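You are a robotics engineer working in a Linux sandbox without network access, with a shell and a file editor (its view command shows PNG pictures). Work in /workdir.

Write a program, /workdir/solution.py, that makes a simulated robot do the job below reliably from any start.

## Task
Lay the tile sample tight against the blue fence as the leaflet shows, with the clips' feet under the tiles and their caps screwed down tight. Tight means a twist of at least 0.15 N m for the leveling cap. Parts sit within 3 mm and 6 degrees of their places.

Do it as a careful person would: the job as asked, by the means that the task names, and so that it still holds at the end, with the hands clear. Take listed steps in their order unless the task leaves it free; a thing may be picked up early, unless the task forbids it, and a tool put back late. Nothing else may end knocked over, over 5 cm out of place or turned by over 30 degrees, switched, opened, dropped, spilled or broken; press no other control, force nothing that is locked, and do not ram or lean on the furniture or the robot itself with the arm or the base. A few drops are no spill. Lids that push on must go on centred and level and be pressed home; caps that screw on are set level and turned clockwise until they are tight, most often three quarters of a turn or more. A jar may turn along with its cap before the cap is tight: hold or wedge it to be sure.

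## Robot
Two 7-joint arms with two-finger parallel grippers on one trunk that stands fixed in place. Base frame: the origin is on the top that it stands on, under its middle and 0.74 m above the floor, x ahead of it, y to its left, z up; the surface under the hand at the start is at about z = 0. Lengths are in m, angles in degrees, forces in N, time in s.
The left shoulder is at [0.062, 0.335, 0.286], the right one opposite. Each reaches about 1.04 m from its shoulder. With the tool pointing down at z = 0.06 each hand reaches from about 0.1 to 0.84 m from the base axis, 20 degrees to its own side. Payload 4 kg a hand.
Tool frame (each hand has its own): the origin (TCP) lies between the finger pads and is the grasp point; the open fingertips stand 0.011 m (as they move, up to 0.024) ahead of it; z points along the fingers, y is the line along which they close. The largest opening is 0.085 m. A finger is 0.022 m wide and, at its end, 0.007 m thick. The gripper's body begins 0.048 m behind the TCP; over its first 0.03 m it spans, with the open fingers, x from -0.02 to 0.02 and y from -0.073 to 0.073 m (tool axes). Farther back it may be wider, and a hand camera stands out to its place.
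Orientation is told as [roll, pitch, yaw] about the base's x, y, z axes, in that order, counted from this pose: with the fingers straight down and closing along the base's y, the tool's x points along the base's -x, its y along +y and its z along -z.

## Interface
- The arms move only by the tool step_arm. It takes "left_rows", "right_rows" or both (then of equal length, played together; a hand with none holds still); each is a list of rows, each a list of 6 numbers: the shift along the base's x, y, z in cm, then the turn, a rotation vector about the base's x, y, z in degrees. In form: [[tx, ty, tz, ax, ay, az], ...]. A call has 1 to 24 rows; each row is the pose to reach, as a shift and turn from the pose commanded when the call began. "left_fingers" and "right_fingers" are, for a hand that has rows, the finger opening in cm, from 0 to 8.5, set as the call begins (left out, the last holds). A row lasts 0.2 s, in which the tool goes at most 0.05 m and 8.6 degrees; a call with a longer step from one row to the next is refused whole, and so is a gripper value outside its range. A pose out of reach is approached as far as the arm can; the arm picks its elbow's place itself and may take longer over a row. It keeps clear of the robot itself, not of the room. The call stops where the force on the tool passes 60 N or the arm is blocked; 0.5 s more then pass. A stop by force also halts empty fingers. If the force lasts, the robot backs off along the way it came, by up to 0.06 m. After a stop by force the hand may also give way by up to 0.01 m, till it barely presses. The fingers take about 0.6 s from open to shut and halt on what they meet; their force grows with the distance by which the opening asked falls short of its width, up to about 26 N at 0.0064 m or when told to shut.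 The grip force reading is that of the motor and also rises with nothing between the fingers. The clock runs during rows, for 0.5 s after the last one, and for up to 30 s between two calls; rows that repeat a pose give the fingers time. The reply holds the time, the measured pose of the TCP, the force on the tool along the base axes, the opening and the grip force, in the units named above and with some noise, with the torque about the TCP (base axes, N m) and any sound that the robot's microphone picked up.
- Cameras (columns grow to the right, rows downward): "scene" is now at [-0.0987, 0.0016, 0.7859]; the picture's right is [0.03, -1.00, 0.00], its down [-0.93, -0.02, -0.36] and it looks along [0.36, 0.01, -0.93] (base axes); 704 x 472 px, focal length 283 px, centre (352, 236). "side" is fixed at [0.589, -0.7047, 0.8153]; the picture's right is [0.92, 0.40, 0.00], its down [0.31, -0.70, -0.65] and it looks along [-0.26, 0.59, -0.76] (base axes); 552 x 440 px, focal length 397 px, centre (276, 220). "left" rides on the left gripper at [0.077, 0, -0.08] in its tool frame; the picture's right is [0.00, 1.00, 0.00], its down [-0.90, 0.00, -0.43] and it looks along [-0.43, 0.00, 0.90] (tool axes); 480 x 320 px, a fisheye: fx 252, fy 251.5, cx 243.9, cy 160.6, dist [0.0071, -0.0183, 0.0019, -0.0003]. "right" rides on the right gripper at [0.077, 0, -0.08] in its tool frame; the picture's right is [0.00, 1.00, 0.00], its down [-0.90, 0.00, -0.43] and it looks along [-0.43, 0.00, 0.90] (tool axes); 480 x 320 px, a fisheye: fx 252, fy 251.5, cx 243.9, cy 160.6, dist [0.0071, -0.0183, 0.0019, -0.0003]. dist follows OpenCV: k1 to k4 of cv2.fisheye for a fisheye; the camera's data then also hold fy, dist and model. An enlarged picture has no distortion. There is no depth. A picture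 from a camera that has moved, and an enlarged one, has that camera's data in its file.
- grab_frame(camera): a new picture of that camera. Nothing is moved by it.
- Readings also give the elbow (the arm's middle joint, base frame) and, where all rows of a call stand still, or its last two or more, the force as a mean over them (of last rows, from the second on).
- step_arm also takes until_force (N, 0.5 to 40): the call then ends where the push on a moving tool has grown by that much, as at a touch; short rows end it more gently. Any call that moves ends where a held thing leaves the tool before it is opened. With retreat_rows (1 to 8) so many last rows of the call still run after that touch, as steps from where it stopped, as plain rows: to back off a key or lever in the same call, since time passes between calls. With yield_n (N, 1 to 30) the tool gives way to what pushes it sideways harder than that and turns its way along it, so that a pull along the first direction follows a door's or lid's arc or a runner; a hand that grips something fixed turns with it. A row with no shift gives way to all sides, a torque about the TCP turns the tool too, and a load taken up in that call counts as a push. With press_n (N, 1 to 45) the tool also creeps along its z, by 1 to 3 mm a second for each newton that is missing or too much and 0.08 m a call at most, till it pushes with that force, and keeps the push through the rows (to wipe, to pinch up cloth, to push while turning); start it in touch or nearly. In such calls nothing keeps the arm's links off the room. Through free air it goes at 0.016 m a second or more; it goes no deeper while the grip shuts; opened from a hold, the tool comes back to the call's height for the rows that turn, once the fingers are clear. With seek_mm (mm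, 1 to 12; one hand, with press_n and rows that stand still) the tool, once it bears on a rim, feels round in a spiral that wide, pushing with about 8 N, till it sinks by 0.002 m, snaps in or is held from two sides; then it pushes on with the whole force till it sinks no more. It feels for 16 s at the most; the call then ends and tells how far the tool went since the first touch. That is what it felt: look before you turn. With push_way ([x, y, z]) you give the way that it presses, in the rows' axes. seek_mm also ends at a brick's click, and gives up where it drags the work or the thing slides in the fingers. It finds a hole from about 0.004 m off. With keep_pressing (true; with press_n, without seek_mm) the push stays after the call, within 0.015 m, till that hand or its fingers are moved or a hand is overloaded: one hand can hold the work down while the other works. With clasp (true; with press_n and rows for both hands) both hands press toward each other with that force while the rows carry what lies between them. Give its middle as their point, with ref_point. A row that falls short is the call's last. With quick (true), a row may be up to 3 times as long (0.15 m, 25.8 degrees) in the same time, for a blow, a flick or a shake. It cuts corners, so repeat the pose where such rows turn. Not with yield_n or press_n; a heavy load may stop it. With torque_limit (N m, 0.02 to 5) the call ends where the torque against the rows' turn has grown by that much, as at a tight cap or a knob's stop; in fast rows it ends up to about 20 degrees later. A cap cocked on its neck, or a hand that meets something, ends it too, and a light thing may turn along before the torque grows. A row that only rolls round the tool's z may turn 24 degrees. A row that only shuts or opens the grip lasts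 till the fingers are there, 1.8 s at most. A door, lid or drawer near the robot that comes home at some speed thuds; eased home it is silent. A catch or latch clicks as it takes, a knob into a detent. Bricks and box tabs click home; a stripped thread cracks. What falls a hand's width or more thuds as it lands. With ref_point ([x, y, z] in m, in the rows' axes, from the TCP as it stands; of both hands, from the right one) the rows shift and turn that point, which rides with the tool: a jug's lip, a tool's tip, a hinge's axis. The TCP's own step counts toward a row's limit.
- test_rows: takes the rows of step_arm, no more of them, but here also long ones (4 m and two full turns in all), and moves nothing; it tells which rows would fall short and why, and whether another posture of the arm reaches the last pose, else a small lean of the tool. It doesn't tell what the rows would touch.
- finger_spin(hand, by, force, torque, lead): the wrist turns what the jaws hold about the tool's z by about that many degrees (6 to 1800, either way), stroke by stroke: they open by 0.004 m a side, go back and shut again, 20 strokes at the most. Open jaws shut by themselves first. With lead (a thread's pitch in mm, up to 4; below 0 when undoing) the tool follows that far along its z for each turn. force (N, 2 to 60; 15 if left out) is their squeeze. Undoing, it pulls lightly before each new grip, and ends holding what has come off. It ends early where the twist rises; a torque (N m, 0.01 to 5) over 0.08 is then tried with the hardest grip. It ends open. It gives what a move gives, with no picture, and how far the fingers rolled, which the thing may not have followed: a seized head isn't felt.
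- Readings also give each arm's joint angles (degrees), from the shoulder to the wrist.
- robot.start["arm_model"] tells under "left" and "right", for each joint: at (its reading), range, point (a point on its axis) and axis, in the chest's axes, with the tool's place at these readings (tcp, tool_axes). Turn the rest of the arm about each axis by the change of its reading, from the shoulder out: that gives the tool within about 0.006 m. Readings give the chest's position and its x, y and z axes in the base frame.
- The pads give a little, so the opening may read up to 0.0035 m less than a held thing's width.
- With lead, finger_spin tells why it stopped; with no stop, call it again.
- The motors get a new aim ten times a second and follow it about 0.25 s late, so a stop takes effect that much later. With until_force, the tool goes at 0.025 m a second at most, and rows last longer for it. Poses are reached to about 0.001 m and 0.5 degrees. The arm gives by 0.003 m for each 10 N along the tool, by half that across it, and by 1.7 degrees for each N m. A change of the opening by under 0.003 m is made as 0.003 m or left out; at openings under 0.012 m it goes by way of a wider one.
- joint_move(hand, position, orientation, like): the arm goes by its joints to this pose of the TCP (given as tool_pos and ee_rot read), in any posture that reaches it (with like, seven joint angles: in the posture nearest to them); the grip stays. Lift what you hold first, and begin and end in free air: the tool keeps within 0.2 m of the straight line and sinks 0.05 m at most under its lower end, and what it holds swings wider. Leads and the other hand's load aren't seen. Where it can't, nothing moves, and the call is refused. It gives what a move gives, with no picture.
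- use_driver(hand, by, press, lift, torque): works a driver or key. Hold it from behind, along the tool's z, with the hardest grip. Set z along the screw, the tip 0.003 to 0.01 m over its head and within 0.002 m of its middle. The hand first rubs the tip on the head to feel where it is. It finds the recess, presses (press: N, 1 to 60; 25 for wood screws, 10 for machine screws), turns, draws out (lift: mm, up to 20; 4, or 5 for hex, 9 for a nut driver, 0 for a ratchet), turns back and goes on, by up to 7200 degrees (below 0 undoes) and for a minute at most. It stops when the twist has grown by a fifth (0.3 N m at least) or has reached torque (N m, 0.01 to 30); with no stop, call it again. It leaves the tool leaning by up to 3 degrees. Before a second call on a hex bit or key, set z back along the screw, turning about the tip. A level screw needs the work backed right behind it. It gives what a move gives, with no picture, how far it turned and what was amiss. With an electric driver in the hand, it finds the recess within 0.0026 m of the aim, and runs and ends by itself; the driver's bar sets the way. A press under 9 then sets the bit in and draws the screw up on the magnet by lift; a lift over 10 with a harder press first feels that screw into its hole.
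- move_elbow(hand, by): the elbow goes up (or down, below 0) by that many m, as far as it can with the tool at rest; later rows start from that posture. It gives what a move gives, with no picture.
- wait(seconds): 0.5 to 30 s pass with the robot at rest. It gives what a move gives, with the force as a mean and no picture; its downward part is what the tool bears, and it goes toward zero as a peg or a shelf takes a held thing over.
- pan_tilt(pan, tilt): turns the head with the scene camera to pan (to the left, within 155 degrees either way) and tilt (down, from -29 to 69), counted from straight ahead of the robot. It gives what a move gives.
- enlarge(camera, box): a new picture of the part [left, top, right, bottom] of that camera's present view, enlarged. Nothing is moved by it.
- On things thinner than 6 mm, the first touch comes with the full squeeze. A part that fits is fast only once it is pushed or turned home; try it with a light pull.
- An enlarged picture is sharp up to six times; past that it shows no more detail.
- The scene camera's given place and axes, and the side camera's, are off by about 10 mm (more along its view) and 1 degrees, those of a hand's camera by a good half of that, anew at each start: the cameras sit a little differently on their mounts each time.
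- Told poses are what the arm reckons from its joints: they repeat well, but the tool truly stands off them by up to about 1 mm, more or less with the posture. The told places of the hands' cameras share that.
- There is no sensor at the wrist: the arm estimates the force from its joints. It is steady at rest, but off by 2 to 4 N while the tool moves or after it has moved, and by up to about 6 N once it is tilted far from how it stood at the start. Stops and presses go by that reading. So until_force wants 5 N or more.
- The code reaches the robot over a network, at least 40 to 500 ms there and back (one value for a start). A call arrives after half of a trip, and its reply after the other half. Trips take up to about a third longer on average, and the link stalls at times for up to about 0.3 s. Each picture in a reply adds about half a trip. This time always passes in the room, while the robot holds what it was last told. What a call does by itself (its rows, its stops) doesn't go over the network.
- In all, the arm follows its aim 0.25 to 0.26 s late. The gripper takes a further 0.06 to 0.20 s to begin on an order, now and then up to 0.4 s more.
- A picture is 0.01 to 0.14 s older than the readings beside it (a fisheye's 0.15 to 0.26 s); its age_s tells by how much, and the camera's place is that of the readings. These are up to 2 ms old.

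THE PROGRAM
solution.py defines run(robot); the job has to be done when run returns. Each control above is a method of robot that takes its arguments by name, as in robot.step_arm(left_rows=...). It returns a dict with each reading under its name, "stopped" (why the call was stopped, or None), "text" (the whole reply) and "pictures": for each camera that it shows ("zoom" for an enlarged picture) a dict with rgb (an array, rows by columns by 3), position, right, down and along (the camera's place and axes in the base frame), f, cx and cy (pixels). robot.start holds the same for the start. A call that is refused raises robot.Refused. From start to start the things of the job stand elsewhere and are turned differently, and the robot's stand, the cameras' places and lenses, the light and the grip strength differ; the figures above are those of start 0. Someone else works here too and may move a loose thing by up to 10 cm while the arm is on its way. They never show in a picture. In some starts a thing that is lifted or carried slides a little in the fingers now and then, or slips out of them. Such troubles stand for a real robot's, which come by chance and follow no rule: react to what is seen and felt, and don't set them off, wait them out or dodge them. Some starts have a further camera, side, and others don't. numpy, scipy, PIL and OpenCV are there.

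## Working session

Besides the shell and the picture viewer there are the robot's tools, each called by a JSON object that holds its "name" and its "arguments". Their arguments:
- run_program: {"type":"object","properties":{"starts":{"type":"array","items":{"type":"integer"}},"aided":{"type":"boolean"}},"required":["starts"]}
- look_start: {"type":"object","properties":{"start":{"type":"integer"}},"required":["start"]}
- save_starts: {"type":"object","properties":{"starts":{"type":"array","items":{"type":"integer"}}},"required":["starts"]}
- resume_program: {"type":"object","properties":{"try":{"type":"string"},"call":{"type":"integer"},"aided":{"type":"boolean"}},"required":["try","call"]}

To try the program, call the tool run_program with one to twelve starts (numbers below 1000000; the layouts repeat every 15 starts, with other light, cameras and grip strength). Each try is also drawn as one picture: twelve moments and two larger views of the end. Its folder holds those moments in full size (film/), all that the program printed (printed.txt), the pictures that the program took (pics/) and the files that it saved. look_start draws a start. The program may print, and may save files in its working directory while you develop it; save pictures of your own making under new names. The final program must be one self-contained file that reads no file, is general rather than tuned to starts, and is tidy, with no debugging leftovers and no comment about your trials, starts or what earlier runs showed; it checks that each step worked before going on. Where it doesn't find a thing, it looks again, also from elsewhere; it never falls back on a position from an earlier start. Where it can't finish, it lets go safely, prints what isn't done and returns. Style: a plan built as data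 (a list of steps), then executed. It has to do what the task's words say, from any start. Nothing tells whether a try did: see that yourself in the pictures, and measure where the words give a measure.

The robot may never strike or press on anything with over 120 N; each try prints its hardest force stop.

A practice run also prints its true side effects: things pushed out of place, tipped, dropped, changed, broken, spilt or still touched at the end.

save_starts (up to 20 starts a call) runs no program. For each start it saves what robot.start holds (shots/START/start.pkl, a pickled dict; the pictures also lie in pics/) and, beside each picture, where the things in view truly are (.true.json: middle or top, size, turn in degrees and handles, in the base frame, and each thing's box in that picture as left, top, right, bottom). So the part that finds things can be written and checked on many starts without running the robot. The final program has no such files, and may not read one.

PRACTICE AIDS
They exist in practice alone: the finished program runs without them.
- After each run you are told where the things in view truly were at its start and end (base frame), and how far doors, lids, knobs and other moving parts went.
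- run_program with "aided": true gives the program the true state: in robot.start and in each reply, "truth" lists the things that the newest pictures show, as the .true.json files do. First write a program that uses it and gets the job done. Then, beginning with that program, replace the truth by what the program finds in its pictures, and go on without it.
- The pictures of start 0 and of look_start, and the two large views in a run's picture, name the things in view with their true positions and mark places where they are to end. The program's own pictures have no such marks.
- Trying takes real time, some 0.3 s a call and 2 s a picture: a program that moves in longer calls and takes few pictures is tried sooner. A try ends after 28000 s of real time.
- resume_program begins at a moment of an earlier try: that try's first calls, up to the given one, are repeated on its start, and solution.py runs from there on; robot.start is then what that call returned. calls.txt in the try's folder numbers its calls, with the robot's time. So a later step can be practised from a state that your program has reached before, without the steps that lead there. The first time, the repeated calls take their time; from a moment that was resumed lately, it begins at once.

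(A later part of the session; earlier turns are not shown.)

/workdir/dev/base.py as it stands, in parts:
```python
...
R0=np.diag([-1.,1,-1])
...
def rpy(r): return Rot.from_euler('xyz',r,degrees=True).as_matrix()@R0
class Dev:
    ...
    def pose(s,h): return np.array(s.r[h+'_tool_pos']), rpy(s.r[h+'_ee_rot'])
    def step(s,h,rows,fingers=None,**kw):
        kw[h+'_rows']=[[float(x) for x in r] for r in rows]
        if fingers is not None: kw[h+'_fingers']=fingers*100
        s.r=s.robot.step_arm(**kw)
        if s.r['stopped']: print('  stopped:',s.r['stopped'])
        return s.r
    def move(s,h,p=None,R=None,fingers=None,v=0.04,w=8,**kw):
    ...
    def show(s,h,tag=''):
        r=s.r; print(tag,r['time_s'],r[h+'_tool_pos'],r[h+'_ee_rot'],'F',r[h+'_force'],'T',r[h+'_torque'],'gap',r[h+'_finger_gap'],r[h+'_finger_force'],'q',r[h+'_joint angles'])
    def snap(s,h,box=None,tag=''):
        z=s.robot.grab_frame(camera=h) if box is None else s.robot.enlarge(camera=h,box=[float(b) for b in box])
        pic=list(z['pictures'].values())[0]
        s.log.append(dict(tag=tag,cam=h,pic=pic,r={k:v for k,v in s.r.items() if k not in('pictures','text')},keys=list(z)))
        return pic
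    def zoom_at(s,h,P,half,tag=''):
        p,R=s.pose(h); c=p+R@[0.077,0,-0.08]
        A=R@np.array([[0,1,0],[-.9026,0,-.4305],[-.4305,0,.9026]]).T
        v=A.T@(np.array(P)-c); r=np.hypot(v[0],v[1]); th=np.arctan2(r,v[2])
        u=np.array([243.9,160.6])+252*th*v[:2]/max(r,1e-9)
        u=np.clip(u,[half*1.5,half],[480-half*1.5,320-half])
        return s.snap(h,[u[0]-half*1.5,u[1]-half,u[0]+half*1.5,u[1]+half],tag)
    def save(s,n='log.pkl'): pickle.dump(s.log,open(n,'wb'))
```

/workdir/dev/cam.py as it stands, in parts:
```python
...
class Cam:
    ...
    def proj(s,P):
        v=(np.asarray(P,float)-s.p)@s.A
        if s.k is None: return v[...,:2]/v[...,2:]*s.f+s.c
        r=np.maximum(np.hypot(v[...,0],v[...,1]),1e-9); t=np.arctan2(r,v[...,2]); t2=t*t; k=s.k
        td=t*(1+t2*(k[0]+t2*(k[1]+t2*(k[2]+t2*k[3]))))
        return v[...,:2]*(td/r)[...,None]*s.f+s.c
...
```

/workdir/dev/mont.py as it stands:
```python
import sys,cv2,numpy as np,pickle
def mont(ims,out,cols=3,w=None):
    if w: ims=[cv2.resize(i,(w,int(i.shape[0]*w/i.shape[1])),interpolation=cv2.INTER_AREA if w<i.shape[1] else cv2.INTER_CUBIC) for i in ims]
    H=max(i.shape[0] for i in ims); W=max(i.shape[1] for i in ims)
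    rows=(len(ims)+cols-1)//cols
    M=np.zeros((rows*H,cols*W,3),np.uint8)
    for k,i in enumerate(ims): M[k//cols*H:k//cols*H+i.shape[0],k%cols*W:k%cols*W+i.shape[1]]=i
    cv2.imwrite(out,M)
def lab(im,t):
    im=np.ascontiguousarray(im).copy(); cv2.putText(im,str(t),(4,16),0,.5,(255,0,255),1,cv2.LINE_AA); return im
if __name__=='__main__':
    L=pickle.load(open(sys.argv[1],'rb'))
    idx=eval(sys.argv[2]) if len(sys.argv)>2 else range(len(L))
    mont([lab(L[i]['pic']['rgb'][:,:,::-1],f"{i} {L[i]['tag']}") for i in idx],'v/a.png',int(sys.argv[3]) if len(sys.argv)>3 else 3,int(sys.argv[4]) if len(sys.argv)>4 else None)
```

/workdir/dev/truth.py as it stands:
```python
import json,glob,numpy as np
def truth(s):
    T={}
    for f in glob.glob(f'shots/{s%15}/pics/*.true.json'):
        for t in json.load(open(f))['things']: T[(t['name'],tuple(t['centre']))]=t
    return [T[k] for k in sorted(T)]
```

```bash
cd /workdir; head -n 48 runs/006_start0/printed.txt | cut -c1-330; python3 dev/mont.py runs/006_start0/log.pkl "range(4)" 2
```

```text
time_s: 11.3
left_tool_pos: [0.4002, 0.4498, 0.3599]
left_ee_rot: [0.0, 0.0, 0.0]
left_force: [-0.7, 2.1, 1.8]
left_torque: [-0.24, -0.15, -0.06]
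left_finger_gap: 0.0853
left_finger_force: 0.1
left_joint angles: [-75.7, 22.3, -80.4, 88.1, 22.0, 88.1, 175.3]
left_elbow: [0.0879, 0.4818, 0.678]
right_tool_pos: [0.4001, -0.3999, 0.3798]
right_ee_rot: [0.0, 0.2, -90.0]
right_force: [0.3, 0.4, 0.0]
right_torque: [0.05, 0.08, 0.02]
right_finger_gap: 0.0853
right_finger_force: 0.1
right_joint angles: [-15.9, 4.7, -4.4, 88.2, 0.2, 87.2, 101.5]
right_elbow: [0.091, -0.3449, 0.705]
chest position: [0.0, 0.0001, 0.2859]
chest axes: [[1.0, 0.0, 0.0], [0.0, 1.0, 0.0], [0.0, 0.0, 1.0]]
head pan, tilt: [1.5, 68.8]
 15.8 [0.4001, 0.3997, 0.3798] [0.0, 0.0, 90.0] F [-1.7, -0.8, 0.0] T [0.05, -0.28, -0.04] gap 0.0853 0.0 q [-21.9, 4.9, -11.3, 88.1, 1.0, 87.1, 100.6]
right [0.07, -0.129, 0.03] right hand would fall short: row 3 (row 3: joint 4 at its end (1 is at the shoulder); short by 0.069 m and 0.0 degrees; no clear posture reaches the last pose from here; it does with the tool turned by [-11.0, -11.0, 0.0] degrees about the base axes)
right [0.16, -0.33, 0.03] right hand would fall short: row 2, 3 (row 2: joint 4 at its end (1 is at the shoulder); short by 0.068 m and 0.0 degrees; no clear posture reaches the last pose from here)
right [0.079, -0.011, 0.03] right hand would fall short: row 3 (row 3: the arm would meet the robot's body; short by 0.089 m and 0.0 degrees; no clear posture reaches the last pose from here)
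right [-0.066, -0.086, 0.03] right hand would fall short: row 2, 3 (row 2: the arm would meet the robot's body; short by 0.059 m and 0.0 degrees; no clear posture reaches the last pose from here; it does with the tool turned by [11.0, -11.0, 0.0] degrees about the base axes)
right [0.023, -0.224, 0.03] right hand would fall short: row 2, 3 (row 2: joint 4 at its end (1 is at the shoulder); short by 0.172 m and 0.0 degrees; no clear posture reaches the last pose from here; it does with the tool turned by [-21.0, -21.0, 0.0] degrees about the base axes)
right [0.07, -0.129, 0.03] right hand would fall short: row 3 (row 3: joint 4 at its end (1 is at the shoulder); short by 0.069 m and 0.0 degrees; no clear posture reaches the last pose from here; it does with the tool turned by [-15.0, 0.0, 0.0] degrees about the base axes)
right [0.16, -0.33, 0.03] right hand would fall short: row 2, 3 (row 2: joint 4, 7 at its end (1 is at the shoulder); short by 0.067 m and 0.0 degrees; no clear posture reaches the last pose from here; it does with the tool turned by [0.0, 30.0, 0.0] degrees about the base axes)
right [0.079, -0.011, 0.03] right hand would fall short: row 3 (row 3: the arm would meet the robot's body; short by 0.115 m and 0.0 degrees; no clear posture reaches the last pose from here; it does with the tool turned by [0.0, 15.0, 0.0] degrees about the base axes)
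right [-0.066, -0.086, 0.03] every row is in reach
right [0.023, -0.224, 0.03] right hand would fall short: row 2, 3 (row 2: joint 4 at its end (1 is at the shoulder); short by 0.171 m and 0.0 degrees; no clear posture reaches the last pose from here; it does with the tool turned by [-30.0, 0.0, 0.0] degrees about the base axes)
right [0.07, -0.129, 0.03] right hand would fall short: row 3 (row 3: joint 4 at its end (1 is at the shoulder); short by 0.069 m and 0.0 degrees; no clear posture reaches the last pose from here; it does with the tool turned by [-11.0, -11.0, 0.0] degrees about the base axes)
right [0.16, -0.33, 0.03] right hand would fall short: row 2, 3 (row 2: joint 4 at its end (1 is at the shoulder); short by 0.068 m and 0.0 degrees; no clear posture reaches the last pose from here; it does with the tool turned by [-21.0, 21.0, 0.0] degrees about the base axes)
right [0.079, -0.011, 0.03] every row is in reach
right [-0.066, -0.086, 0.03] every row is in reach
right [0.023, -0.224, 0.03] right hand would fall short: row 2, 3 (row 2: joint 4 at its end (1 is at the shoulder); short by 0.172 m and 0.0 degrees; no clear posture reaches the last pose from here; it does with the tool turned by [-21.0, -21.0, 0.0] degrees about the base axes)
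dict_keys(['stopped', 'text', 'right hand would fall short', 'truth', 'pictures'])
left [0.07, -0.129, 0.03] every row is in reach
left [0.16, -0.33, 0.03] left hand would fall short: row 2, 3 (row 2: the arm would meet the robot's body; short by 0.048 m and 0.0 degrees; no clear posture reaches the last pose from here)
left [0.079, -0.011, 0.03] left hand would fall short: row 3 (row 3: the arm would meet the robot's body; short by 0.089 m and 0.0 degrees; no clear posture reaches the last pose from here)
left [0.023, -0.224, 0.03] left hand would fall short: row 2, 3 (row 2: the arm would meet the other arm; short by 0.086 m and 0.0 degrees; no clear posture reaches the last pose from here; it does with the tool turned by [-11.0, -11.0, 0.0] degrees about the base axes)
left [0.07, -0.129, 0.03] every row is in reach
left [0.16, -0.33, 0.03] left hand would fall short: row 2, 3 (row 2: the arm would meet the other arm; short by 0.073 m and 0.0 degrees; no clear posture reaches the last pose from here)
left [0.079, -0.011, 0.03] left hand would fall short: row 3 (row 3: the arm would meet the robot's body; short by 0.114 m and 0.0 degrees; no clear posture reaches the last pose from here; it does with the tool turned by [0.0, 15.0, 0.0] degrees about the base axes)
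left [0.023, -0.224, 0.03] left hand would fall short: row 2, 3 (row 2: the arm would meet the other arm; short by 0.039 m and 0.0 degrees; no clear posture reaches the last pose from here; it does with the tool turned by [-15.0, 0.0, 0.0] degrees about the base axes)
 21.4 [0.3198, -0.2997, 0.1502] [0.0, 0.1, -90.0] F [-0.6, 0.2, -1.7] T [0.02, -0.17, 0.11] gap 0.0853 0.2 q [-8.6, 9.2, -16.7, 131.6, 4.0, 39.6, 79.2]
 23.5 [0.1999, -0.1007, 0.1493] [0.1, 0.0, -90.0] F [-0.3, 0.0, -0.6] T [-0.03, -0.16, 0.12] gap 0.0853 0.0 q [30.6, 11.8, -32.0, 130.3, 9.7, 40.1, 20.5]
 25.3 [0.3003, 0.0498, 0.1502] [0.0, 0.1, -90.0] F [-1.1, 0.1, -1.2] T [0.08, -0.22, -0.12] gap 0.0853 0.1 q [39.3, 31.8, -27.1, 98.8, 17.4, 53.5, 16.7]
```

View /workdir/v/a.png

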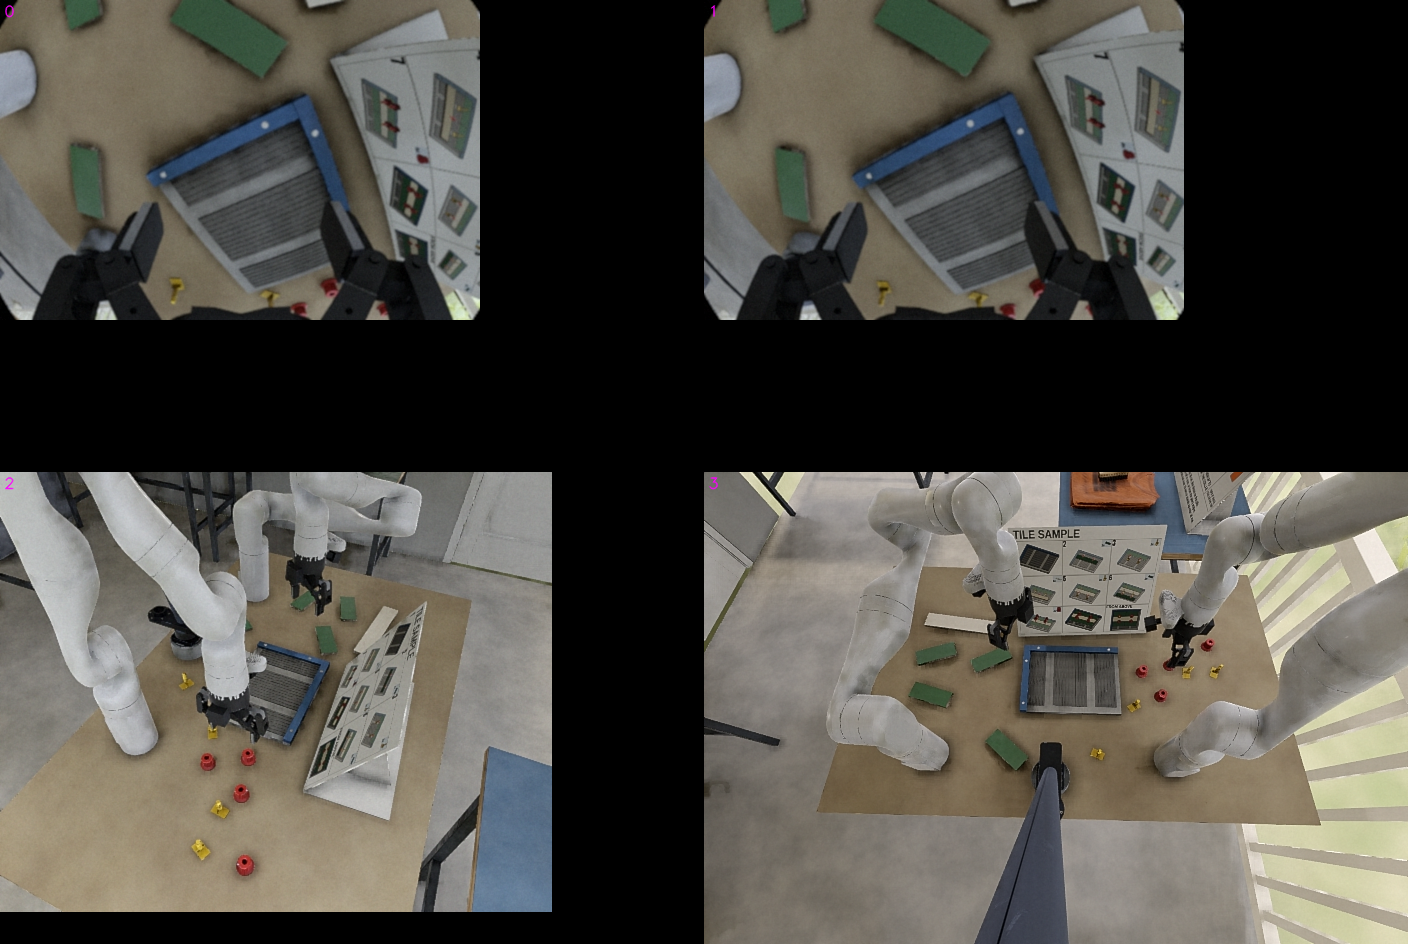

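```bash
cd /workdir; cat >> dev/base.py <<'E'
    def jm(s,h,p,o,like):
        s.r=s.robot.joint_move(hand=h,position=p,orientation=o,like=like)
    def still(s,h,n=2,fingers=None): return s.step(h,[[0]*6]*n,fingers)
    def fixed_zoom(s,cam,P,half,tag=''):
        c=s.robot.start['pictures'][cam]; d=np.array(P)-c['position']; z=d@c['along']
        u=np.array([d@c['right']/z*c['f']+c['cx'],d@c['down']/z*c['f']+c['cy']]); h=half*c['f']/z
        H,W=c['rgb'].shape[:2]
        return s.snap(cam,[max(0,u[0]-h),max(0,u[1]-h),min(W,u[0]+h),min(H,u[1]+h)],tag)
def B(u,v,z): return np.array([0.3878-v,0.0736-u,z])
E
cat dev/base.py - > solution.py <<'E'
def run(robot):
    d=Dev(robot)
    d.move('left',[0.40,0.3,0.36]); d.move('right',[0.36,-0.40,0.38])
    d.jm('right',[0.40,-0.40,0.38],[0,0,-90],[-10,10,0,90,0,80,90])
    d.jm('left',[0.35,0.50,0.30],[0,0,90],[-30,10,0,90,0,80,90])
    # gripper seen square-on from the side camera
    c=robot.start['pictures']['side']; P=np.array([0.42,-0.42,0.33])
    a=P-c['position']; a/=np.linalg.norm(a); r=np.cross(a,[0,0,1]); r/=np.linalg.norm(r); dn=np.cross(a,r)
    for tag,R in (('flat',np.array([-a,np.cross(dn,-a),dn]).T),('edge',np.array([r,np.cross(dn,r),dn]).T)):
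        e=Rot.from_matrix(R@R0.T).as_euler('xyz',degrees=True)
        try: d.jm('right',P.tolist(),e.tolist(),[-10,10,0,90,0,80,0])
        except robot.Refused as x: print(x); continue
        for g in ((.085,.05,.02,0) if tag=='flat' else (0,)):
            d.still('right',5,g); d.show('right',tag); d.fixed_zoom('side',P-dn*.08,.13,f'{tag} {g}')
    d.jm('right',[0.40,-0.40,0.38],[0,0,-90],[-10,10,0,90,0,80,90])
    d.move('right',[0.3,-0.2,0.15])
    for name,p in (('table',B(.15,.25,0)),('board',B(.15,.19,0)),('rib',B(.125,.1,0)),('fence',B(.13,-.01,0)),('fence l',B(-.01,.1,0))):
        d.move('right',p+[0,0,.08],rpy([0,0,-90])); d.move('right',p+[0,0,.056]); d.still('right'); d.show('right','  above')
        d.move('right',p+[0,0,.015],v=.003,until_force=5); d.show('right',name); d.still('right',3); d.show('right','  still')
        d.move('right',p+[0,0,.08])
    for g in (.085,.07,.05,.03,.012):
        p=B(.15,.27,0); d.move('right',p+[0,0,.08]); d.still('right',4,g);d.move('right',p+[0,0,.035]); d.move('right',p+[0,0,.005],v=.003,until_force=5); d.still('right',3); d.show('right',f'table {g}')
    d.move('right',p+[0,0,.08])
    d.save()
E
```

```text
(no output)
```

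{"name": "run_program", "arguments": {"starts": [0], "aided": true}}

```text
start 0: the program ran to its end; ended at 131 s after 74 calls; force stops 0; side effects: none; picture: runs/007_start0/film.png
truly, at the start (base frame, m): short green floor tile middle [0.076, 0.124, 0.005], turned -131.0 degrees; short green floor tile middle [0.235, 0.364, 0.005], turned -106.0 degrees; short green floor tile middle [0.362, 0.198, 0.005], turned -61.0 degrees; short green floor tile middle [0.378, 0.373, 0.005], turned -70.0 degrees; long cream floor tile middle [0.493, 0.304, 0.005], turned -97.0 degrees; leveling clip middle [0.07, -0.129, 0.023], turned 156.0 degrees; leveling clip middle [0.216, -0.241, 0.023], turned -148.0 degrees; leveling clip middle [0.333, -0.413, 0.023], turned -95.0 degrees; leveling clip middle [0.337, -0.501, 0.023], turned -113.0 degrees; leveling cap middle [0.331, -0.273, 0.014], turned -64.0 degrees; leveling cap middle [0.25, -0.322, 0.014], turned 96.0 degrees; leveling cap middle [0.358, -0.362, 0.014], turned -165.0 degrees; leveling cap middle [0.433, -0.493, 0.014], turned 101.0 degrees; tile leaflet middle [0.561, -0.084, 0.133], turned -86.0 degrees
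truly, at the end (base frame, m): short green floor tile middle [0.076, 0.124, 0.005], turned -131.0 degrees; short green floor tile middle [0.235, 0.364, 0.005], turned -106.0 degrees; short green floor tile middle [0.362, 0.198, 0.005], turned -61.0 degrees; short green floor tile middle [0.378, 0.373, 0.005], turned -70.0 degrees; long cream floor tile middle [0.493, 0.304, 0.005], turned -97.0 degrees; leveling clip middle [0.07, -0.129, 0.023], turned 156.0 degrees; leveling clip middle [0.216, -0.241, 0.023], turned -148.0 degrees; leveling clip middle [0.333, -0.413, 0.023], turned -95.0 degrees; leveling clip middle [0.337, -0.501, 0.023], turned -113.0 degrees; leveling cap middle [0.331, -0.273, 0.014], turned -64.0 degrees; leveling cap middle [0.25, -0.322, 0.014], turned 96.0 degrees; leveling cap middle [0.358, -0.362, 0.014], turned -165.0 degrees; leveling cap middle [0.433, -0.493, 0.014], turned 101.0 degrees; tile leaflet middle [0.561, -0.084, 0.133], turned -86.0 degrees
 24.8, 37.1, 28.8]
  still 84.6 [0.3984, -0.0561, 0.0463] [-0.3, 0.1, -89.8] F [0.5, 0.2, -1.3] T [-0.02, 0.05, 0.09] gap 0.0 19.8 q [23.1, 41.0, -23.1, 107.1, 24.8, 37.0, 28.9]
  above 89.0 [0.2874, 0.0835, 0.0564] [-0.3, 0.1, -89.8] F [1.0, 0.5, -1.6] T [0.04, -0.11, 0.08] gap 0.0 20.2 q [46.3, 42.8, -22.7, 99.5, 22.5, 42.3, 9.8]
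  stopped: stopped in row 5 (right hand): the force on the tool changed by as much as was asked; the commanded pose now lies on the row's line, as far along as the tool got
fence l 90.7 [0.2877, 0.0842, 0.0461] [-0.3, 0.1, -89.8] F [0.9, 0.1, -0.1] T [-0.07, 0.11, 0.08] gap 0.0 20.1 q [46.7, 43.8, -22.1, 99.6, 23.0, 41.1, 9.4]
  still 92.0 [0.2878, 0.0843, 0.0461] [-0.3, 0.1, -89.8] F [1.1, 0.3, -0.7] T [-0.04, 0.1, 0.09] gap 0.0 20.0 q [46.7, 43.8, -22.1, 99.7, 23.0, 41.0, 9.4]
  stopped: stopped in row 11 (right hand): the force on the tool changed by as much as was asked; the commanded pose now lies on the row's line, as far along as the tool got
table 0.085 102.1 [0.1179, -0.0759, 0.011] [-0.2, 0.1, -89.8] F [-0.2, 0.7, -0.5] T [0.07, -0.02, 0.02] gap 0.0853 0.3 q [72.9, 34.4, -5.0, 141.3, 31.3, 5.1, -18.0]
  stopped: stopped in row 9 (right hand): the force on the tool changed by as much as was asked; the commanded pose now lies on the row's line, as far along as the tool got
table 0.07 109.5 [0.1183, -0.0755, 0.0162] [-0.1, 0.2, -89.8] F [1.0, -1.4, -0.7] T [0.3, 0.08, 0.16] gap 0.07 0.2 q [71.5, 33.4, -6.7, 141.1, 32.4, 6.6, -19.1]
  stopped: stopped in row 7 (right hand): the force on the tool changed by as much as was asked; the commanded pose now lies on the row's line, as far along as the tool got
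table 0.05 116.8 [0.1175, -0.0763, 0.0208] [-0.1, 0.2, -89.8] F [-0.6, 0.0, -0.7] T [-0.03, -0.05, -0.05] gap 0.05 0.0 q [70.4, 32.5, -8.3, 141.0, 33.2, 7.9, -20.2]
  stopped: stopped in row 6 (right hand): the force on the tool changed by as much as was asked; the commanded pose now lies on the row's line, as far along as the tool got
table 0.03 123.6 [0.118, -0.0764, 0.0236] [-0.1, 0.2, -89.8] F [0.5, 1.1, -1.0] T [-0.07, 0.05, 0.1] gap 0.03 0.1 q [69.5, 32.0, -9.4, 141.0, 34.0, 8.7, -21.1]
  stopped: stopped in row 5 (right hand): the force on the tool changed by as much as was asked; the commanded pose now lies on the row's line, as far along as the tool got
table 0.012 130.3 [0.1184, -0.0764, 0.0242] [0.0, -0.1, -89.8] F [-0.9, 0.1, -0.5] T [0.06, -0.32, 0.1] gap 0.012 0.1 q [68.9, 32.0, -10.3, 140.7, 34.9, 9.5, -22.1]
```

```bash
cd /workdir; grep -v stopped runs/007_start0/printed.txt | cut -c1-125 | head -22; python3 - <<'E'
import sys; sys.path.insert(0,'dev')
from cam import *; from mont import *
L=pickle.load(open('runs/007_start0/log.pkl','rb')); R0=np.diag([-1.,1,-1])
ims=[]
for e in L:
    p=np.array(e['r']['right_tool_pos']); R=Rot.from_euler('xyz',e['r']['right_ee_rot'],degrees=True).as_matrix()@R0
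    a,z=np.meshgrid(np.arange(-.1,.12,.0005),np.arange(-.22,.05,.0005))
    ax=R[:,1] if 'flat' in e['tag'] else R[:,0]
    q=Cam(e['pic']).proj(p+a[...,None]*ax+z[...,None]*R[:,2]).astype(np.float32)
    im=cv2.remap(e['pic']['rgb'][:,:,::-1],q[...,0],q[...,1],cv2.INTER_CUBIC); im=(255*(im/255)**.6).astype(np.uint8)
    for k in range(0,440,40): im[::4,k]=(0,0,255) if k!=200 else (255,0,0)
    for k in range(0,540,40): im[k,::4]=(0,0,255) if k!=440 else (255,0,0)
    ims.append(lab(im,e['tag']))
mont([ims[i] for i in (0,1,2,4)],'v/a.png',4)
E
```

```text
flat 25.5 [0.4201, -0.4203, 0.3299] [0.1, 55.5, 120.9] F [0.6, 1.4, -1.6] T [-0.17, 0.05, 0.14] gap 0.0853 0.0 q [-84.6, -37.
flat 27.8 [0.4201, -0.4203, 0.3299] [0.1, 55.5, 120.9] F [0.7, 1.3, -1.9] T [-0.2, 0.03, 0.13] gap 0.05 0.0 q [-84.6, -37.4, 
flat 30.1 [0.4201, -0.4203, 0.3299] [0.1, 55.5, 120.9] F [0.6, 1.4, -1.8] T [-0.21, 0.03, 0.14] gap 0.02 0.0 q [-84.6, -37.4,
flat 32.4 [0.42, -0.4203, 0.3298] [0.1, 55.5, 120.9] F [0.8, 1.5, -1.7] T [-0.2, 0.04, 0.13] gap 0.0 20.0 q [-84.6, -37.4, -7
edge 40.1 [0.4204, -0.4201, 0.3298] [55.6, 0.2, -149.5] F [-0.1, 1.0, -3.6] T [-0.31, -0.13, 0.18] gap 0.0 19.9 q [29.7, 3.1,
  above 55.7 [0.1375, -0.076, 0.0561] [0.1, -0.1, -90.0] F [1.3, 0.1, -1.0] T [0.12, 0.03, 0.09] gap 0.0 19.8 q [59.4, 26.4, 
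table 58.9 [0.1381, -0.0773, 0.0239] [0.0, -0.1, -90.0] F [-0.1, -0.7, -0.1] T [0.13, -0.15, 0.15] gap 0.0 19.6 q [65.9, 32.1
  still 60.2 [0.1382, -0.0762, 0.024] [0.0, -0.1, -90.0] F [-0.3, 0.3, -1.2] T [0.0, -0.13, 0.13] gap 0.0 19.5 q [65.9, 32.1,
  above 64.3 [0.197, -0.077, 0.0561] [-0.2, 0.1, -90.0] F [0.4, -1.2, -1.1] T [0.17, -0.09, 0.11] gap 0.0 19.5 q [46.1, 28.1,
board 66.7 [0.1976, -0.0761, 0.0359] [-0.2, 0.0, -90.0] F [-1.2, 1.2, -0.5] T [-0.06, -0.2, 0.11] gap 0.0 19.9 q [49.5, 31.4,
  still 68.0 [0.1976, -0.0762, 0.0359] [-0.2, 0.1, -90.0] F [-1.4, 1.1, -0.9] T [-0.05, -0.23, 0.1] gap 0.0 20.0 q [49.5, 31.
  above 72.4 [0.2876, -0.0518, 0.0568] [0.2, -0.4, -90.4] F [0.1, 0.4, -0.1] T [-0.03, -0.08, 0.01] gap 0.0 19.4 q [34.9, 33.
rib 74.6 [0.2872, -0.0516, 0.0395] [0.1, -0.4, -90.4] F [0.0, 0.0, -0.8] T [-0.03, -0.04, 0.12] gap 0.0 20.1 q [36.5, 35.6, -
  still 75.9 [0.2874, -0.0515, 0.0395] [0.2, -0.4, -90.4] F [0.3, 0.4, -1.6] T [-0.02, -0.04, 0.12] gap 0.0 19.0 q [36.6, 35.
  above 81.6 [0.3982, -0.0559, 0.0547] [-0.3, 0.1, -89.8] F [0.0, 0.7, -0.9] T [0.03, -0.05, 0.09] gap 0.0 19.4 q [22.7, 40.1
fence 83.3 [0.3973, -0.0553, 0.0465] [-0.3, 0.0, -89.8] F [0.2, -0.6, 0.4] T [0.08, 0.06, 0.12] gap 0.0 20.1 q [23.3, 41.0, -
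  still 84.6 [0.3984, -0.0561, 0.0463] [-0.3, 0.1, -89.8] F [0.5, 0.2, -1.3] T [-0.02, 0.05, 0.09] gap 0.0 19.8 q [23.1, 41.0
  above 89.0 [0.2874, 0.0835, 0.0564] [-0.3, 0.1, -89.8] F [1.0, 0.5, -1.6] T [0.04, -0.11, 0.08] gap 0.0 20.2 q [46.3, 42.8,
fence l 90.7 [0.2877, 0.0842, 0.0461] [-0.3, 0.1, -89.8] F [0.9, 0.1, -0.1] T [-0.07, 0.11, 0.08] gap 0.0 20.1 q [46.7, 43.8,
  still 92.0 [0.2878, 0.0843, 0.0461] [-0.3, 0.1, -89.8] F [1.1, 0.3, -0.7] T [-0.04, 0.1, 0.09] gap 0.0 20.0 q [46.7, 43.8, 
table 0.085 102.1 [0.1179, -0.0759, 0.011] [-0.2, 0.1, -89.8] F [-0.2, 0.7, -0.5] T [0.07, -0.02, 0.02] gap 0.0853 0.3 q [72.
table 0.07 109.5 [0.1183, -0.0755, 0.0162] [-0.1, 0.2, -89.8] F [1.0, -1.4, -0.7] T [0.3, 0.08, 0.16] gap 0.07 0.2 q [71.5, 3
```

View /workdir/v/a.png

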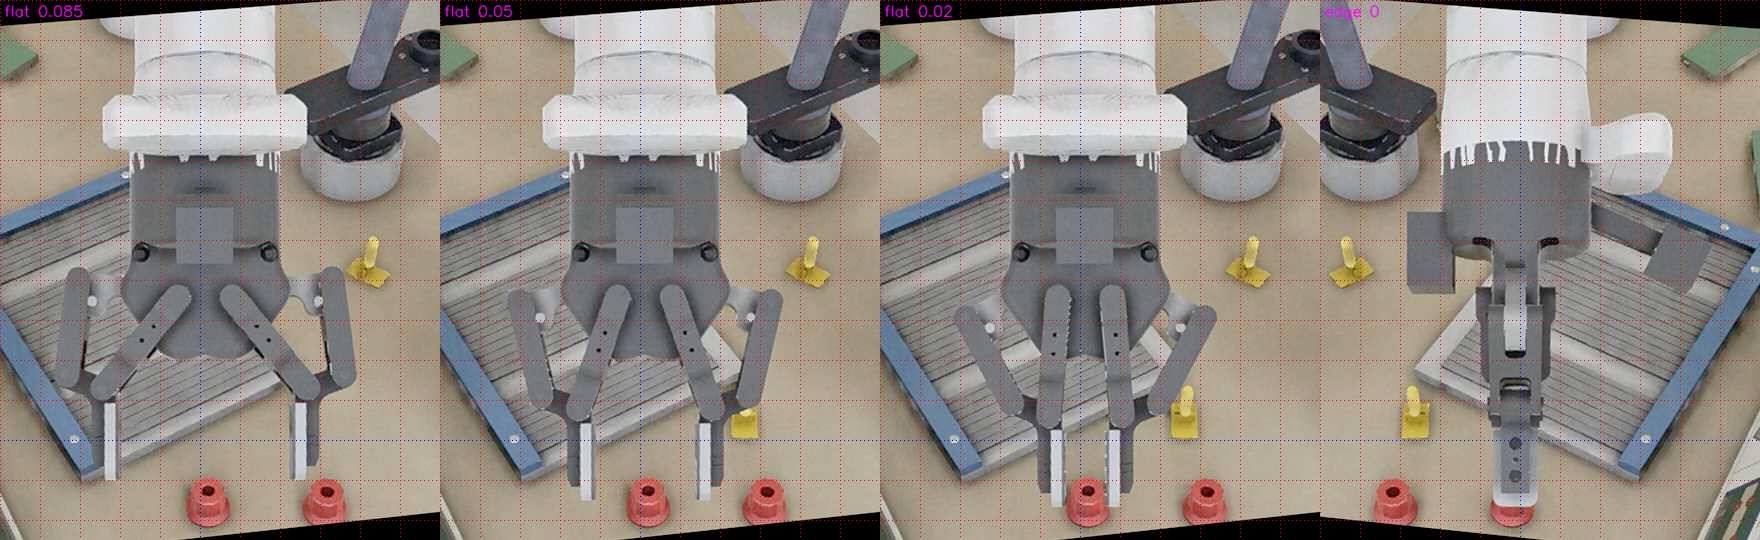

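```bash
cd /workdir
cat dev/base.py - > solution.py <<'E'
def T(d,tag):
    print('  truth',tag,[(t['name'].split()[1],t['centre'],t['yaw'],t['tilt']) for t in d.robot.grab_frame(camera='scene')['truth'] if 0.15<t['centre'][0]<.41 and -.2<t['centre'][1]<.1])
def run(robot):
    d=Dev(robot); Y=lambda a:rpy([0,0,a])
    d.move('left',[0.40,0.3,0.36]); d.move('right',[0.36,-0.40,0.38])
    d.jm('right',[0.33,-0.45,0.30],[0,0,-90],[-10,10,0,90,0,80,90])
    d.jm('left',[0.38,0.37,0.25],[0,0,100],[0,10,0,90,0,80,90])
    def tile(c,yaw,u,v,v1,long=False):
        h='left'; d.move(h,[*c,.10],Y(yaw),.07); d.still(h); d.snap(h,tag='tile look')
        d.move(h,[*c,.0225]); d.still(h,3,.04); d.show(h,'grip'); d.move(h,[*c,.10]); d.still(h); d.snap(h,tag='tile held'); d.snap(h,[0,0,480,320],tag='tile held'); d.show(h,'lifted')
        d.move(h,B(u,v,.10),Y(90)); d.move(h,B(u,v,.045)); d.still(h); d.snap(h,tag='tile over'); d.move(h,B(u,v,.034),v=.003,until_force=5); d.show(h,'down')
        d.still(h,3,.058); d.move(h,B(u,v,.09)); d.move(h,B(u,v+.025+.014,.09),fingers=0.0); d.still(h); d.snap(h,tag='before push'); T(d,'set')
        d.move(h,B(u,v+.025+.014,.0425)); d.move(h,B(u,v1+.025+.007-.003,.0425),v=.004,until_force=8); d.show(h,'pushed'); d.move(h,np.array(d.pose(h)[0])+[-.004,0,0]); d.move(h,np.array(d.pose(h)[0])+[0,0,.08]); d.still(h); d.snap(h,tag='pushed'); T(d,'pushed')
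    tile([.378,.373],110,.0645,.05,.025)
    tile([.362,.198],119,.1925,.05,.025)
    h='left'; d.move(h,B(.27,.025,.1)); d.move(h,B(.27,.025,.0425)); d.move(h,B(.257,.025,.0425),v=.004,until_force=8); d.show(h,'pushed left');d.move(h,B(.27,.025,.0425)); d.move(h,B(.27,.025,.12)); d.still(h); d.snap(h,tag='row'); T(d,'row')
    d.move(h,[.38,.37,.2])
    h='right'; c=[.333,-.413]; d.move(h,[*c,.12],Y(-95),.03); d.still(h); d.snap(h,tag='clip look'); d.zoom_at(h,[*c,.02],45,'clip look')
    d.move(h,[*c,.044]); d.still(h,4,0); d.show(h,'grip'); d.move(h,[*c,.12]); d.still(h); d.snap(h,tag='clip held'); d.zoom_at(h,[*c,.09],60,'clip held')
    d.move(h,B(.1875,.08,.12),Y(-90)); d.move(h,B(.1875,.08,.064)); d.still(h); d.snap(h,tag='clip over'); d.zoom_at(h,B(.1875,.08,.02),60,'clip over');T(d,'clip over')
    d.move(h,B(.1875,.08,.052),v=.003,until_force=5); d.show(h,'down'); z=d.pose(h)[0][2]
    d.move(h,B(.1875,.049,z),v=.004,until_force=6); d.show(h,'in'); T(d,'clip in'); d.still(h,3,.02); d.move(h,B(.1875,.05,.13)); d.still(h); d.snap(h,tag='clip in');T(d,'clip in')
    d.move(h,[.33,-.45,.2])
    tile([.493,.304],83,.127,.11,.077)
    d.move('left',[.38,.37,.2])
    h='right'; c=[.358,-.362]; d.move(h,[*c,.12],Y(-90),.05); d.still(h); d.snap(h,tag='cap look'); d.zoom_at(h,[*c,.02],45,'cap look')
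    d.move(h,[*c,.034]); d.still(h,4,0.015); d.show(h,'grip'); d.move(h,[*c,.12]); d.still(h); d.snap(h,tag='cap held'); d.zoom_at(h,[*c,.1],60,'cap held')
    d.move(h,B(.1875,.051,.12)); d.move(h,B(.1875,.051,.102)); d.still(h); d.snap(h,tag='cap over'); d.zoom_at(h,B(.1875,.051,.06),60,'cap over');T(d,'cap over')
    d.move(h,B(.1875,.051,.055),v=.003,until_force=5); d.show(h,'cap down'); print(d.r['text']); T(d,'cap down'); d.zoom_at(h,B(.1875,.051,.05),60,'cap down')
    d.save()
E
```

```text
(no output)
```

{"name": "run_program", "arguments": {"starts": [0], "aided": true}}

```text
start 0: the program ran to its end; ended at 157 s after 139 calls; force stops 0; side effects: lev cap2 is still touched; picture: runs/008_start0/film.png
truly, at the start (base frame, m): short green floor tile middle [0.076, 0.124, 0.005], turned -131.0 degrees; short green floor tile middle [0.235, 0.364, 0.005], turned -106.0 degrees; short green floor tile middle [0.362, 0.198, 0.005], turned -61.0 degrees; short green floor tile middle [0.378, 0.373, 0.005], turned -70.0 degrees; long cream floor tile middle [0.493, 0.304, 0.005], turned -97.0 degrees; leveling clip middle [0.07, -0.129, 0.023], turned 156.0 degrees; leveling clip middle [0.216, -0.241, 0.023], turned -148.0 degrees; leveling clip middle [0.333, -0.413, 0.023], turned -95.0 degrees; leveling clip middle [0.337, -0.501, 0.023], turned -113.0 degrees; leveling cap middle [0.331, -0.273, 0.014], turned -64.0 degrees; leveling cap middle [0.25, -0.322, 0.014], turned 96.0 degrees; leveling cap middle [0.358, -0.362, 0.014], turned -165.0 degrees; leveling cap middle [0.433, -0.493, 0.014], turned 101.0 degrees; tile leaflet middle [0.561, -0.084, 0.133], turned -86.0 degrees
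truly, at the end (base frame, m): short green floor tile middle [0.076, 0.124, 0.005], turned -131.0 degrees; short green floor tile middle [0.235, 0.364, 0.005], turned -106.0 degrees; short green floor tile middle [0.345, -0.11, 0.02], turned -89.0 degrees; short green floor tile middle [0.376, 0.4, 0.005], turned -71.0 degrees; long cream floor tile middle [0.292, -0.053, 0.02], turned -90.0 degrees; leveling clip middle [0.07, -0.129, 0.023], turned 156.0 degrees; leveling clip middle [0.216, -0.241, 0.023], turned -148.0 degrees; leveling clip middle [0.337, -0.113, 0.049], turned -89.0 degrees; leveling clip middle [0.337, -0.501, 0.023], turned -113.0 degrees; leveling cap middle [0.331, -0.273, 0.014], turned -64.0 degrees; leveling cap middle [0.25, -0.322, 0.014], turned 96.0 degrees; leveling cap middle [0.337, -0.113, 0.084], turned -162.0 degrees; leveling cap middle [0.433, -0.493, 0.014], turned 101.0 degrees; tile leaflet middle [0.561, -0.084, 0.133], turned -86.0 degrees
.03, 0.14] gap 0.0496 24.2 q [54.7, 40.1, -8.1, 106.9, 9.5, 33.5, 21.5]
  truth set [('green', [0.345, -0.11, 0.02], -89.0, 0), ('cream', [0.278, -0.053, 0.02], -90.0, 0), ('clip', [0.34, -0.113, 0.049], -90.0, 0)]
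  stopped: stopped in row 7 (left hand): the force on the tool changed by as much as was asked; the commanded pose now lies on the row's line, as far along as the tool got
pushed 134.2 [0.2572, -0.053, 0.0433] [0.0, 0.1, 89.9] F [0.1, 0.8, -0.2] T [-0.2, 0.0, 0.01] gap 0.0 20.7 q [56.4, 38.7, -8.9, 108.7, 10.0, 33.3, 18.3]
  truth pushed [('green', [0.345, -0.11, 0.02], -89.0, 0), ('cream', [0.292, -0.053, 0.02], -90.0, 0), ('clip', [0.34, -0.113, 0.049], -90.0, 0)]
grip 147.0 [0.3577, -0.3621, 0.0338] [-0.1, 0.2, -89.8] F [0.0, 0.5, -2.1] T [0.02, -0.16, 0.18] gap 0.026 24.6 q [-1.0, 31.0, 7.5, 133.9, -15.0, 16.0, 112.0]
  truth cap over [('green', [0.345, -0.11, 0.02], -89.0, 0), ('cream', [0.292, -0.053, 0.02], -90.0, 0), ('clip', [0.339, -0.114, 0.049], -90.0, 0), ('cap', [0.338, -0.113, 0.084], -162.0, 3)]
  stopped: stopped in row 2 (right hand): the force on the tool changed by as much as was asked; the commanded pose now lies on the row's line, as far along as the tool got
cap down 156.3 [0.3368, -0.1136, 0.1021] [0.3, 0.1, -90.1] F [1.1, 0.2, -1.8] T [0.0, 0.04, 0.07] gap 0.0256 24.7 q [46.0, 24.0, 10.6, 121.6, -7.3, 34.7, 59.6]
time_s: 156.3
left_tool_pos: [0.3803, 0.3698, 0.1999]
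left_ee_rot: [0.0, 0.1, 89.9]
left_force: [-0.8, -0.7, 0.3]
left_torque: [-0.09, -0.18, -0.05]
left_finger_gap: 0.0
left_finger_force: 20.4
left_joint angles: [-7.1, 10.0, 0.5, 117.4, -0.2, 52.7, 97.7]
left_elbow: [0.1319, 0.344, 0.6999]
right_tool_pos: [0.3368, -0.1136, 0.1021]
right_ee_rot: [0.3, 0.1, -90.1]
right_force: [1.1, 0.2, -1.8]
right_torque: [0.0, 0.04, 0.07]
right_finger_gap: 0.0256
right_finger_force: 24.7
right_joint angles: [46.0, 24.0, 10.6, 121.6, -7.3, 34.7, 59.6]
right_elbow: [0.1839, -0.2101, 0.67]
right joints allow a turn about the tool's z of: [300.0, -190.0]
chest position: [0.0, 0.0001, 0.2859]
chest axes: [[1.0, 0.0, 0.0], [0.0, 1.0, 0.0], [0.0, 0.0, 1.0]]
head pan, tilt: [1.5, 68.8]
stopped in row 2 (right hand): the force on the tool changed by as much as was asked; the commanded pose now lies on the row's line, as far along as the tool got
  truth cap down [('green', [0.345, -0.11, 0.02], -89.0, 0), ('cream', [0.292, -0.053, 0.02], -90.0, 0), ('clip', [0.337, -0.113, 0.049], -89.0, 0), ('cap', [0.337, -0.113, 0.083], -163.0, 3)]
```

```bash
cd /workdir; head -n 32 runs/008_start0/printed.txt | sed 's/ q \[.*//; s/the force on the tool changed.*/force/' | cut -c1-200; python3 dev/mont.py runs/008_start0/log.pkl "[0,1,6,7,8,9,10,11,15,17,19,20,24,26,30,33]" 4 352
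```

```text
grip 22.3 [0.3808, 0.3729, 0.032] [-0.7, 0.2, 109.8] F [-2.7, 0.2, 25.3] T [-0.25, -0.15, 0.06] gap 0.0392 5.7
  stopped: stopped in row 2 (left hand): the held thing left the tool; the commanded pose is now the measured one
lifted 24.5 [0.3754, 0.3726, 0.0883] [0.1, 0.0, 109.8] F [-0.9, 1.1, 0.8] T [-0.22, -0.16, -0.11] gap 0.04 0.0
  stopped: stopped in row 4 (left hand): force
down 33.0 [0.3377, 0.0085, 0.0379] [0.0, 0.1, 90.3] F [-0.6, 0.9, 2.9] T [-0.16, -0.12, 0.12] gap 0.04 0.2
  truth set []
pushed 42.1 [0.3341, 0.0091, 0.0414] [0.3, 0.1, 89.9] F [-3.1, 2.0, 1.4] T [-0.41, -0.38, -0.03] gap 0.0 18.7
  truth pushed []
grip 51.2 [0.3625, 0.1979, 0.0225] [-0.1, -0.1, 119.2] F [-3.0, 2.3, 1.2] T [-0.55, -0.49, -0.02] gap 0.0496 23.9
lifted 53.3 [0.3616, 0.198, 0.1] [-0.1, -0.1, 119.2] F [-1.2, 0.8, -0.5] T [-0.25, -0.19, -0.12] gap 0.0496 23.1
  stopped: stopped in row 4 (left hand): force
down 60.1 [0.3378, -0.1194, 0.0379] [-0.1, -0.1, 90.0] F [-1.2, 2.0, 1.0] T [-0.32, -0.25, 0.11] gap 0.0496 23.3
  truth set [('green', [0.338, -0.119, 0.02], -90.0, 0)]
  stopped: stopped in row 5 (left hand): force
pushed 68.3 [0.312, -0.1193, 0.0436] [0.0, 0.0, 90.1] F [-0.6, 0.8, 3.3] T [-0.27, -0.2, 0.01] gap 0.0 21.2
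  truth pushed [('green', [0.345, -0.12, 0.02], -90.0, 0)]
pushed left 75.9 [0.3634, -0.1825, 0.0419] [0.1, 0.0, 90.1] F [-2.6, -0.2, 2.2] T [-0.16, -0.53, 0.03] gap 0.0 21.0
  truth row [('green', [0.345, -0.11, 0.02], -89.0, 0)]
grip 89.5 [0.3325, -0.4129, 0.0443] [0.0, -0.1, -95.1] F [0.2, 0.6, -2.1] T [-0.1, -0.03, -0.02] gap 0.0097 25.6
  truth clip over [('green', [0.345, -0.11, 0.02], -89.0, 0), ('clip', [0.309, -0.114, 0.049], -89.0, 1)]
  stopped: stopped in row 2 (right hand): force
down 98.3 [0.3083, -0.1147, 0.0681] [-0.1, 0.2, -89.8] F [-0.5, -0.8, -0.5] T [0.06, -0.13, 0.12] gap 0.0097 25.6
in 100.6 [0.3394, -0.1136, 0.0684] [-0.1, 0.2, -89.8] F [-0.5, 0.2, -1.9] T [0.01, -0.09, -0.04] gap 0.0097 26.3
  truth clip in [('green', [0.345, -0.11, 0.02], -89.0, 0), ('clip', [0.339, -0.113, 0.049], -89.0, 0)]
  truth clip in [('green', [0.345, -0.11, 0.02], -89.0, 0), ('clip', [0.339, -0.113, 0.049], -89.0, 0)]
grip 113.7 [0.4926, 0.3033, 0.0222] [0.0, 0.0, 83.0] F [-2.1, 0.3, 2.5] T [-0.48, -0.18, -0.05] gap 0.0496 23.9
lifted 116.6 [0.494, 0.3044, 0.0997] [0.0, 0.0, 83.0] F [-2.4, 0.4, -2.2] T [-0.21, -0.19, -0.15] gap 0.0496 23.2
  stopped: stopped in row 4 (left hand): force
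down 124.9 [0.2785, -0.0532, 0.0377] [-0.1, 0.1, 89.7] F [-0.8, -0.3, 0.4] T [0.08, -0.03, 0.14] gap 0.0496 24.2
  truth set [('green', [0.345, -0.11, 0.02], -89.0, 0), ('cream', [0.278, -0.053, 0.02], -90.0, 0), ('clip', [0.34, -0.113, 0.049], -90.0, 0)]
  stopped: stopped in row 7 (left hand): force
pushed 134.2 [0.2572, -0.053, 0.0433] [0.0, 0.1, 89.9] F [0.1, 0.8, -0.2] T [-0.2, 0.0, 0.01] gap 0.0 20.7Traceback (most recent call last):
  File "/workdir/dev/mont.py", line 14, in <module>
    mont([lab(L[i]['pic']['rgb'][:,:,::-1],f"{i} {L[i]['tag']}") for i in idx],'v/a.png',int(sys.argv[3]) if len(sys.argv)>3 else 3,int(sys.argv[4]) if len(sys.argv)>4 else None)
              ~^^^
IndexError: list index out of range
```

View /workdir/v/a.png

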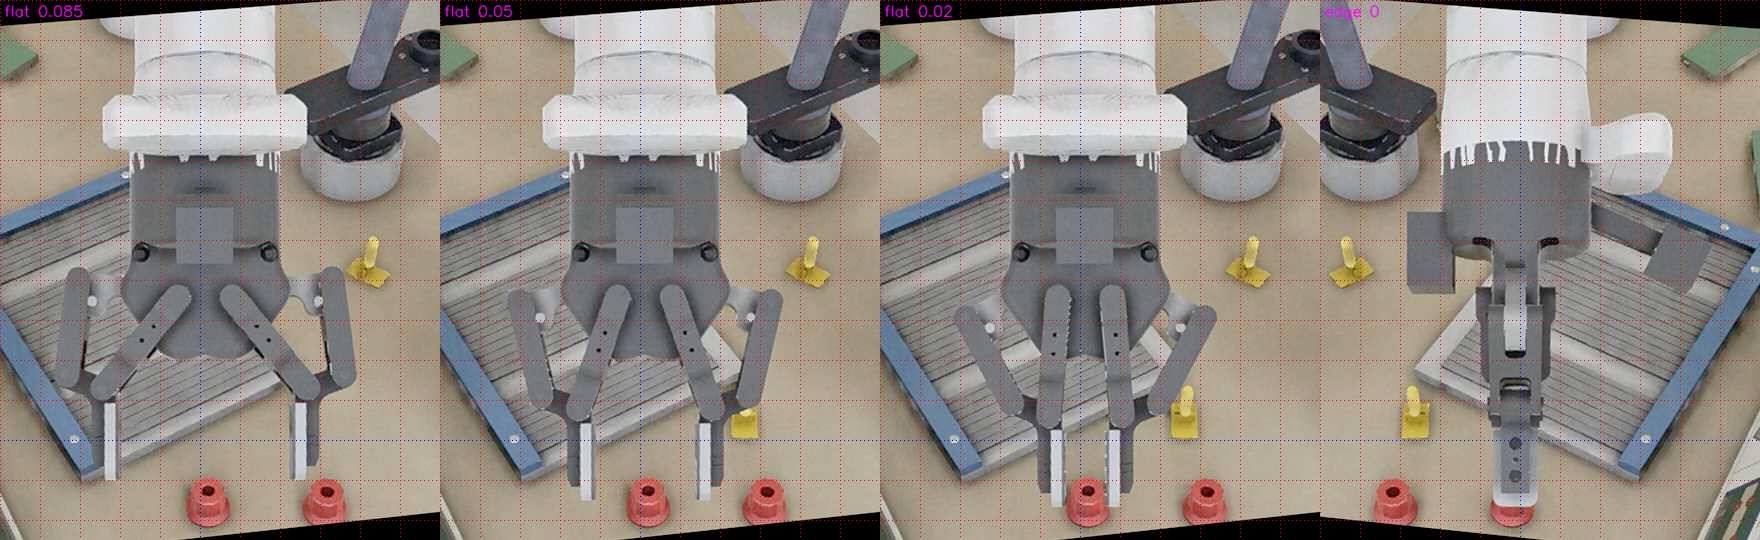

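```bash
cd /workdir; python3 dev/mont.py runs/008_start0/log.pkl "[0,6,7,10,11,12,15,17,19,21,22,24,26,29,31,32]" 4 352
```

```text
(no output)
```

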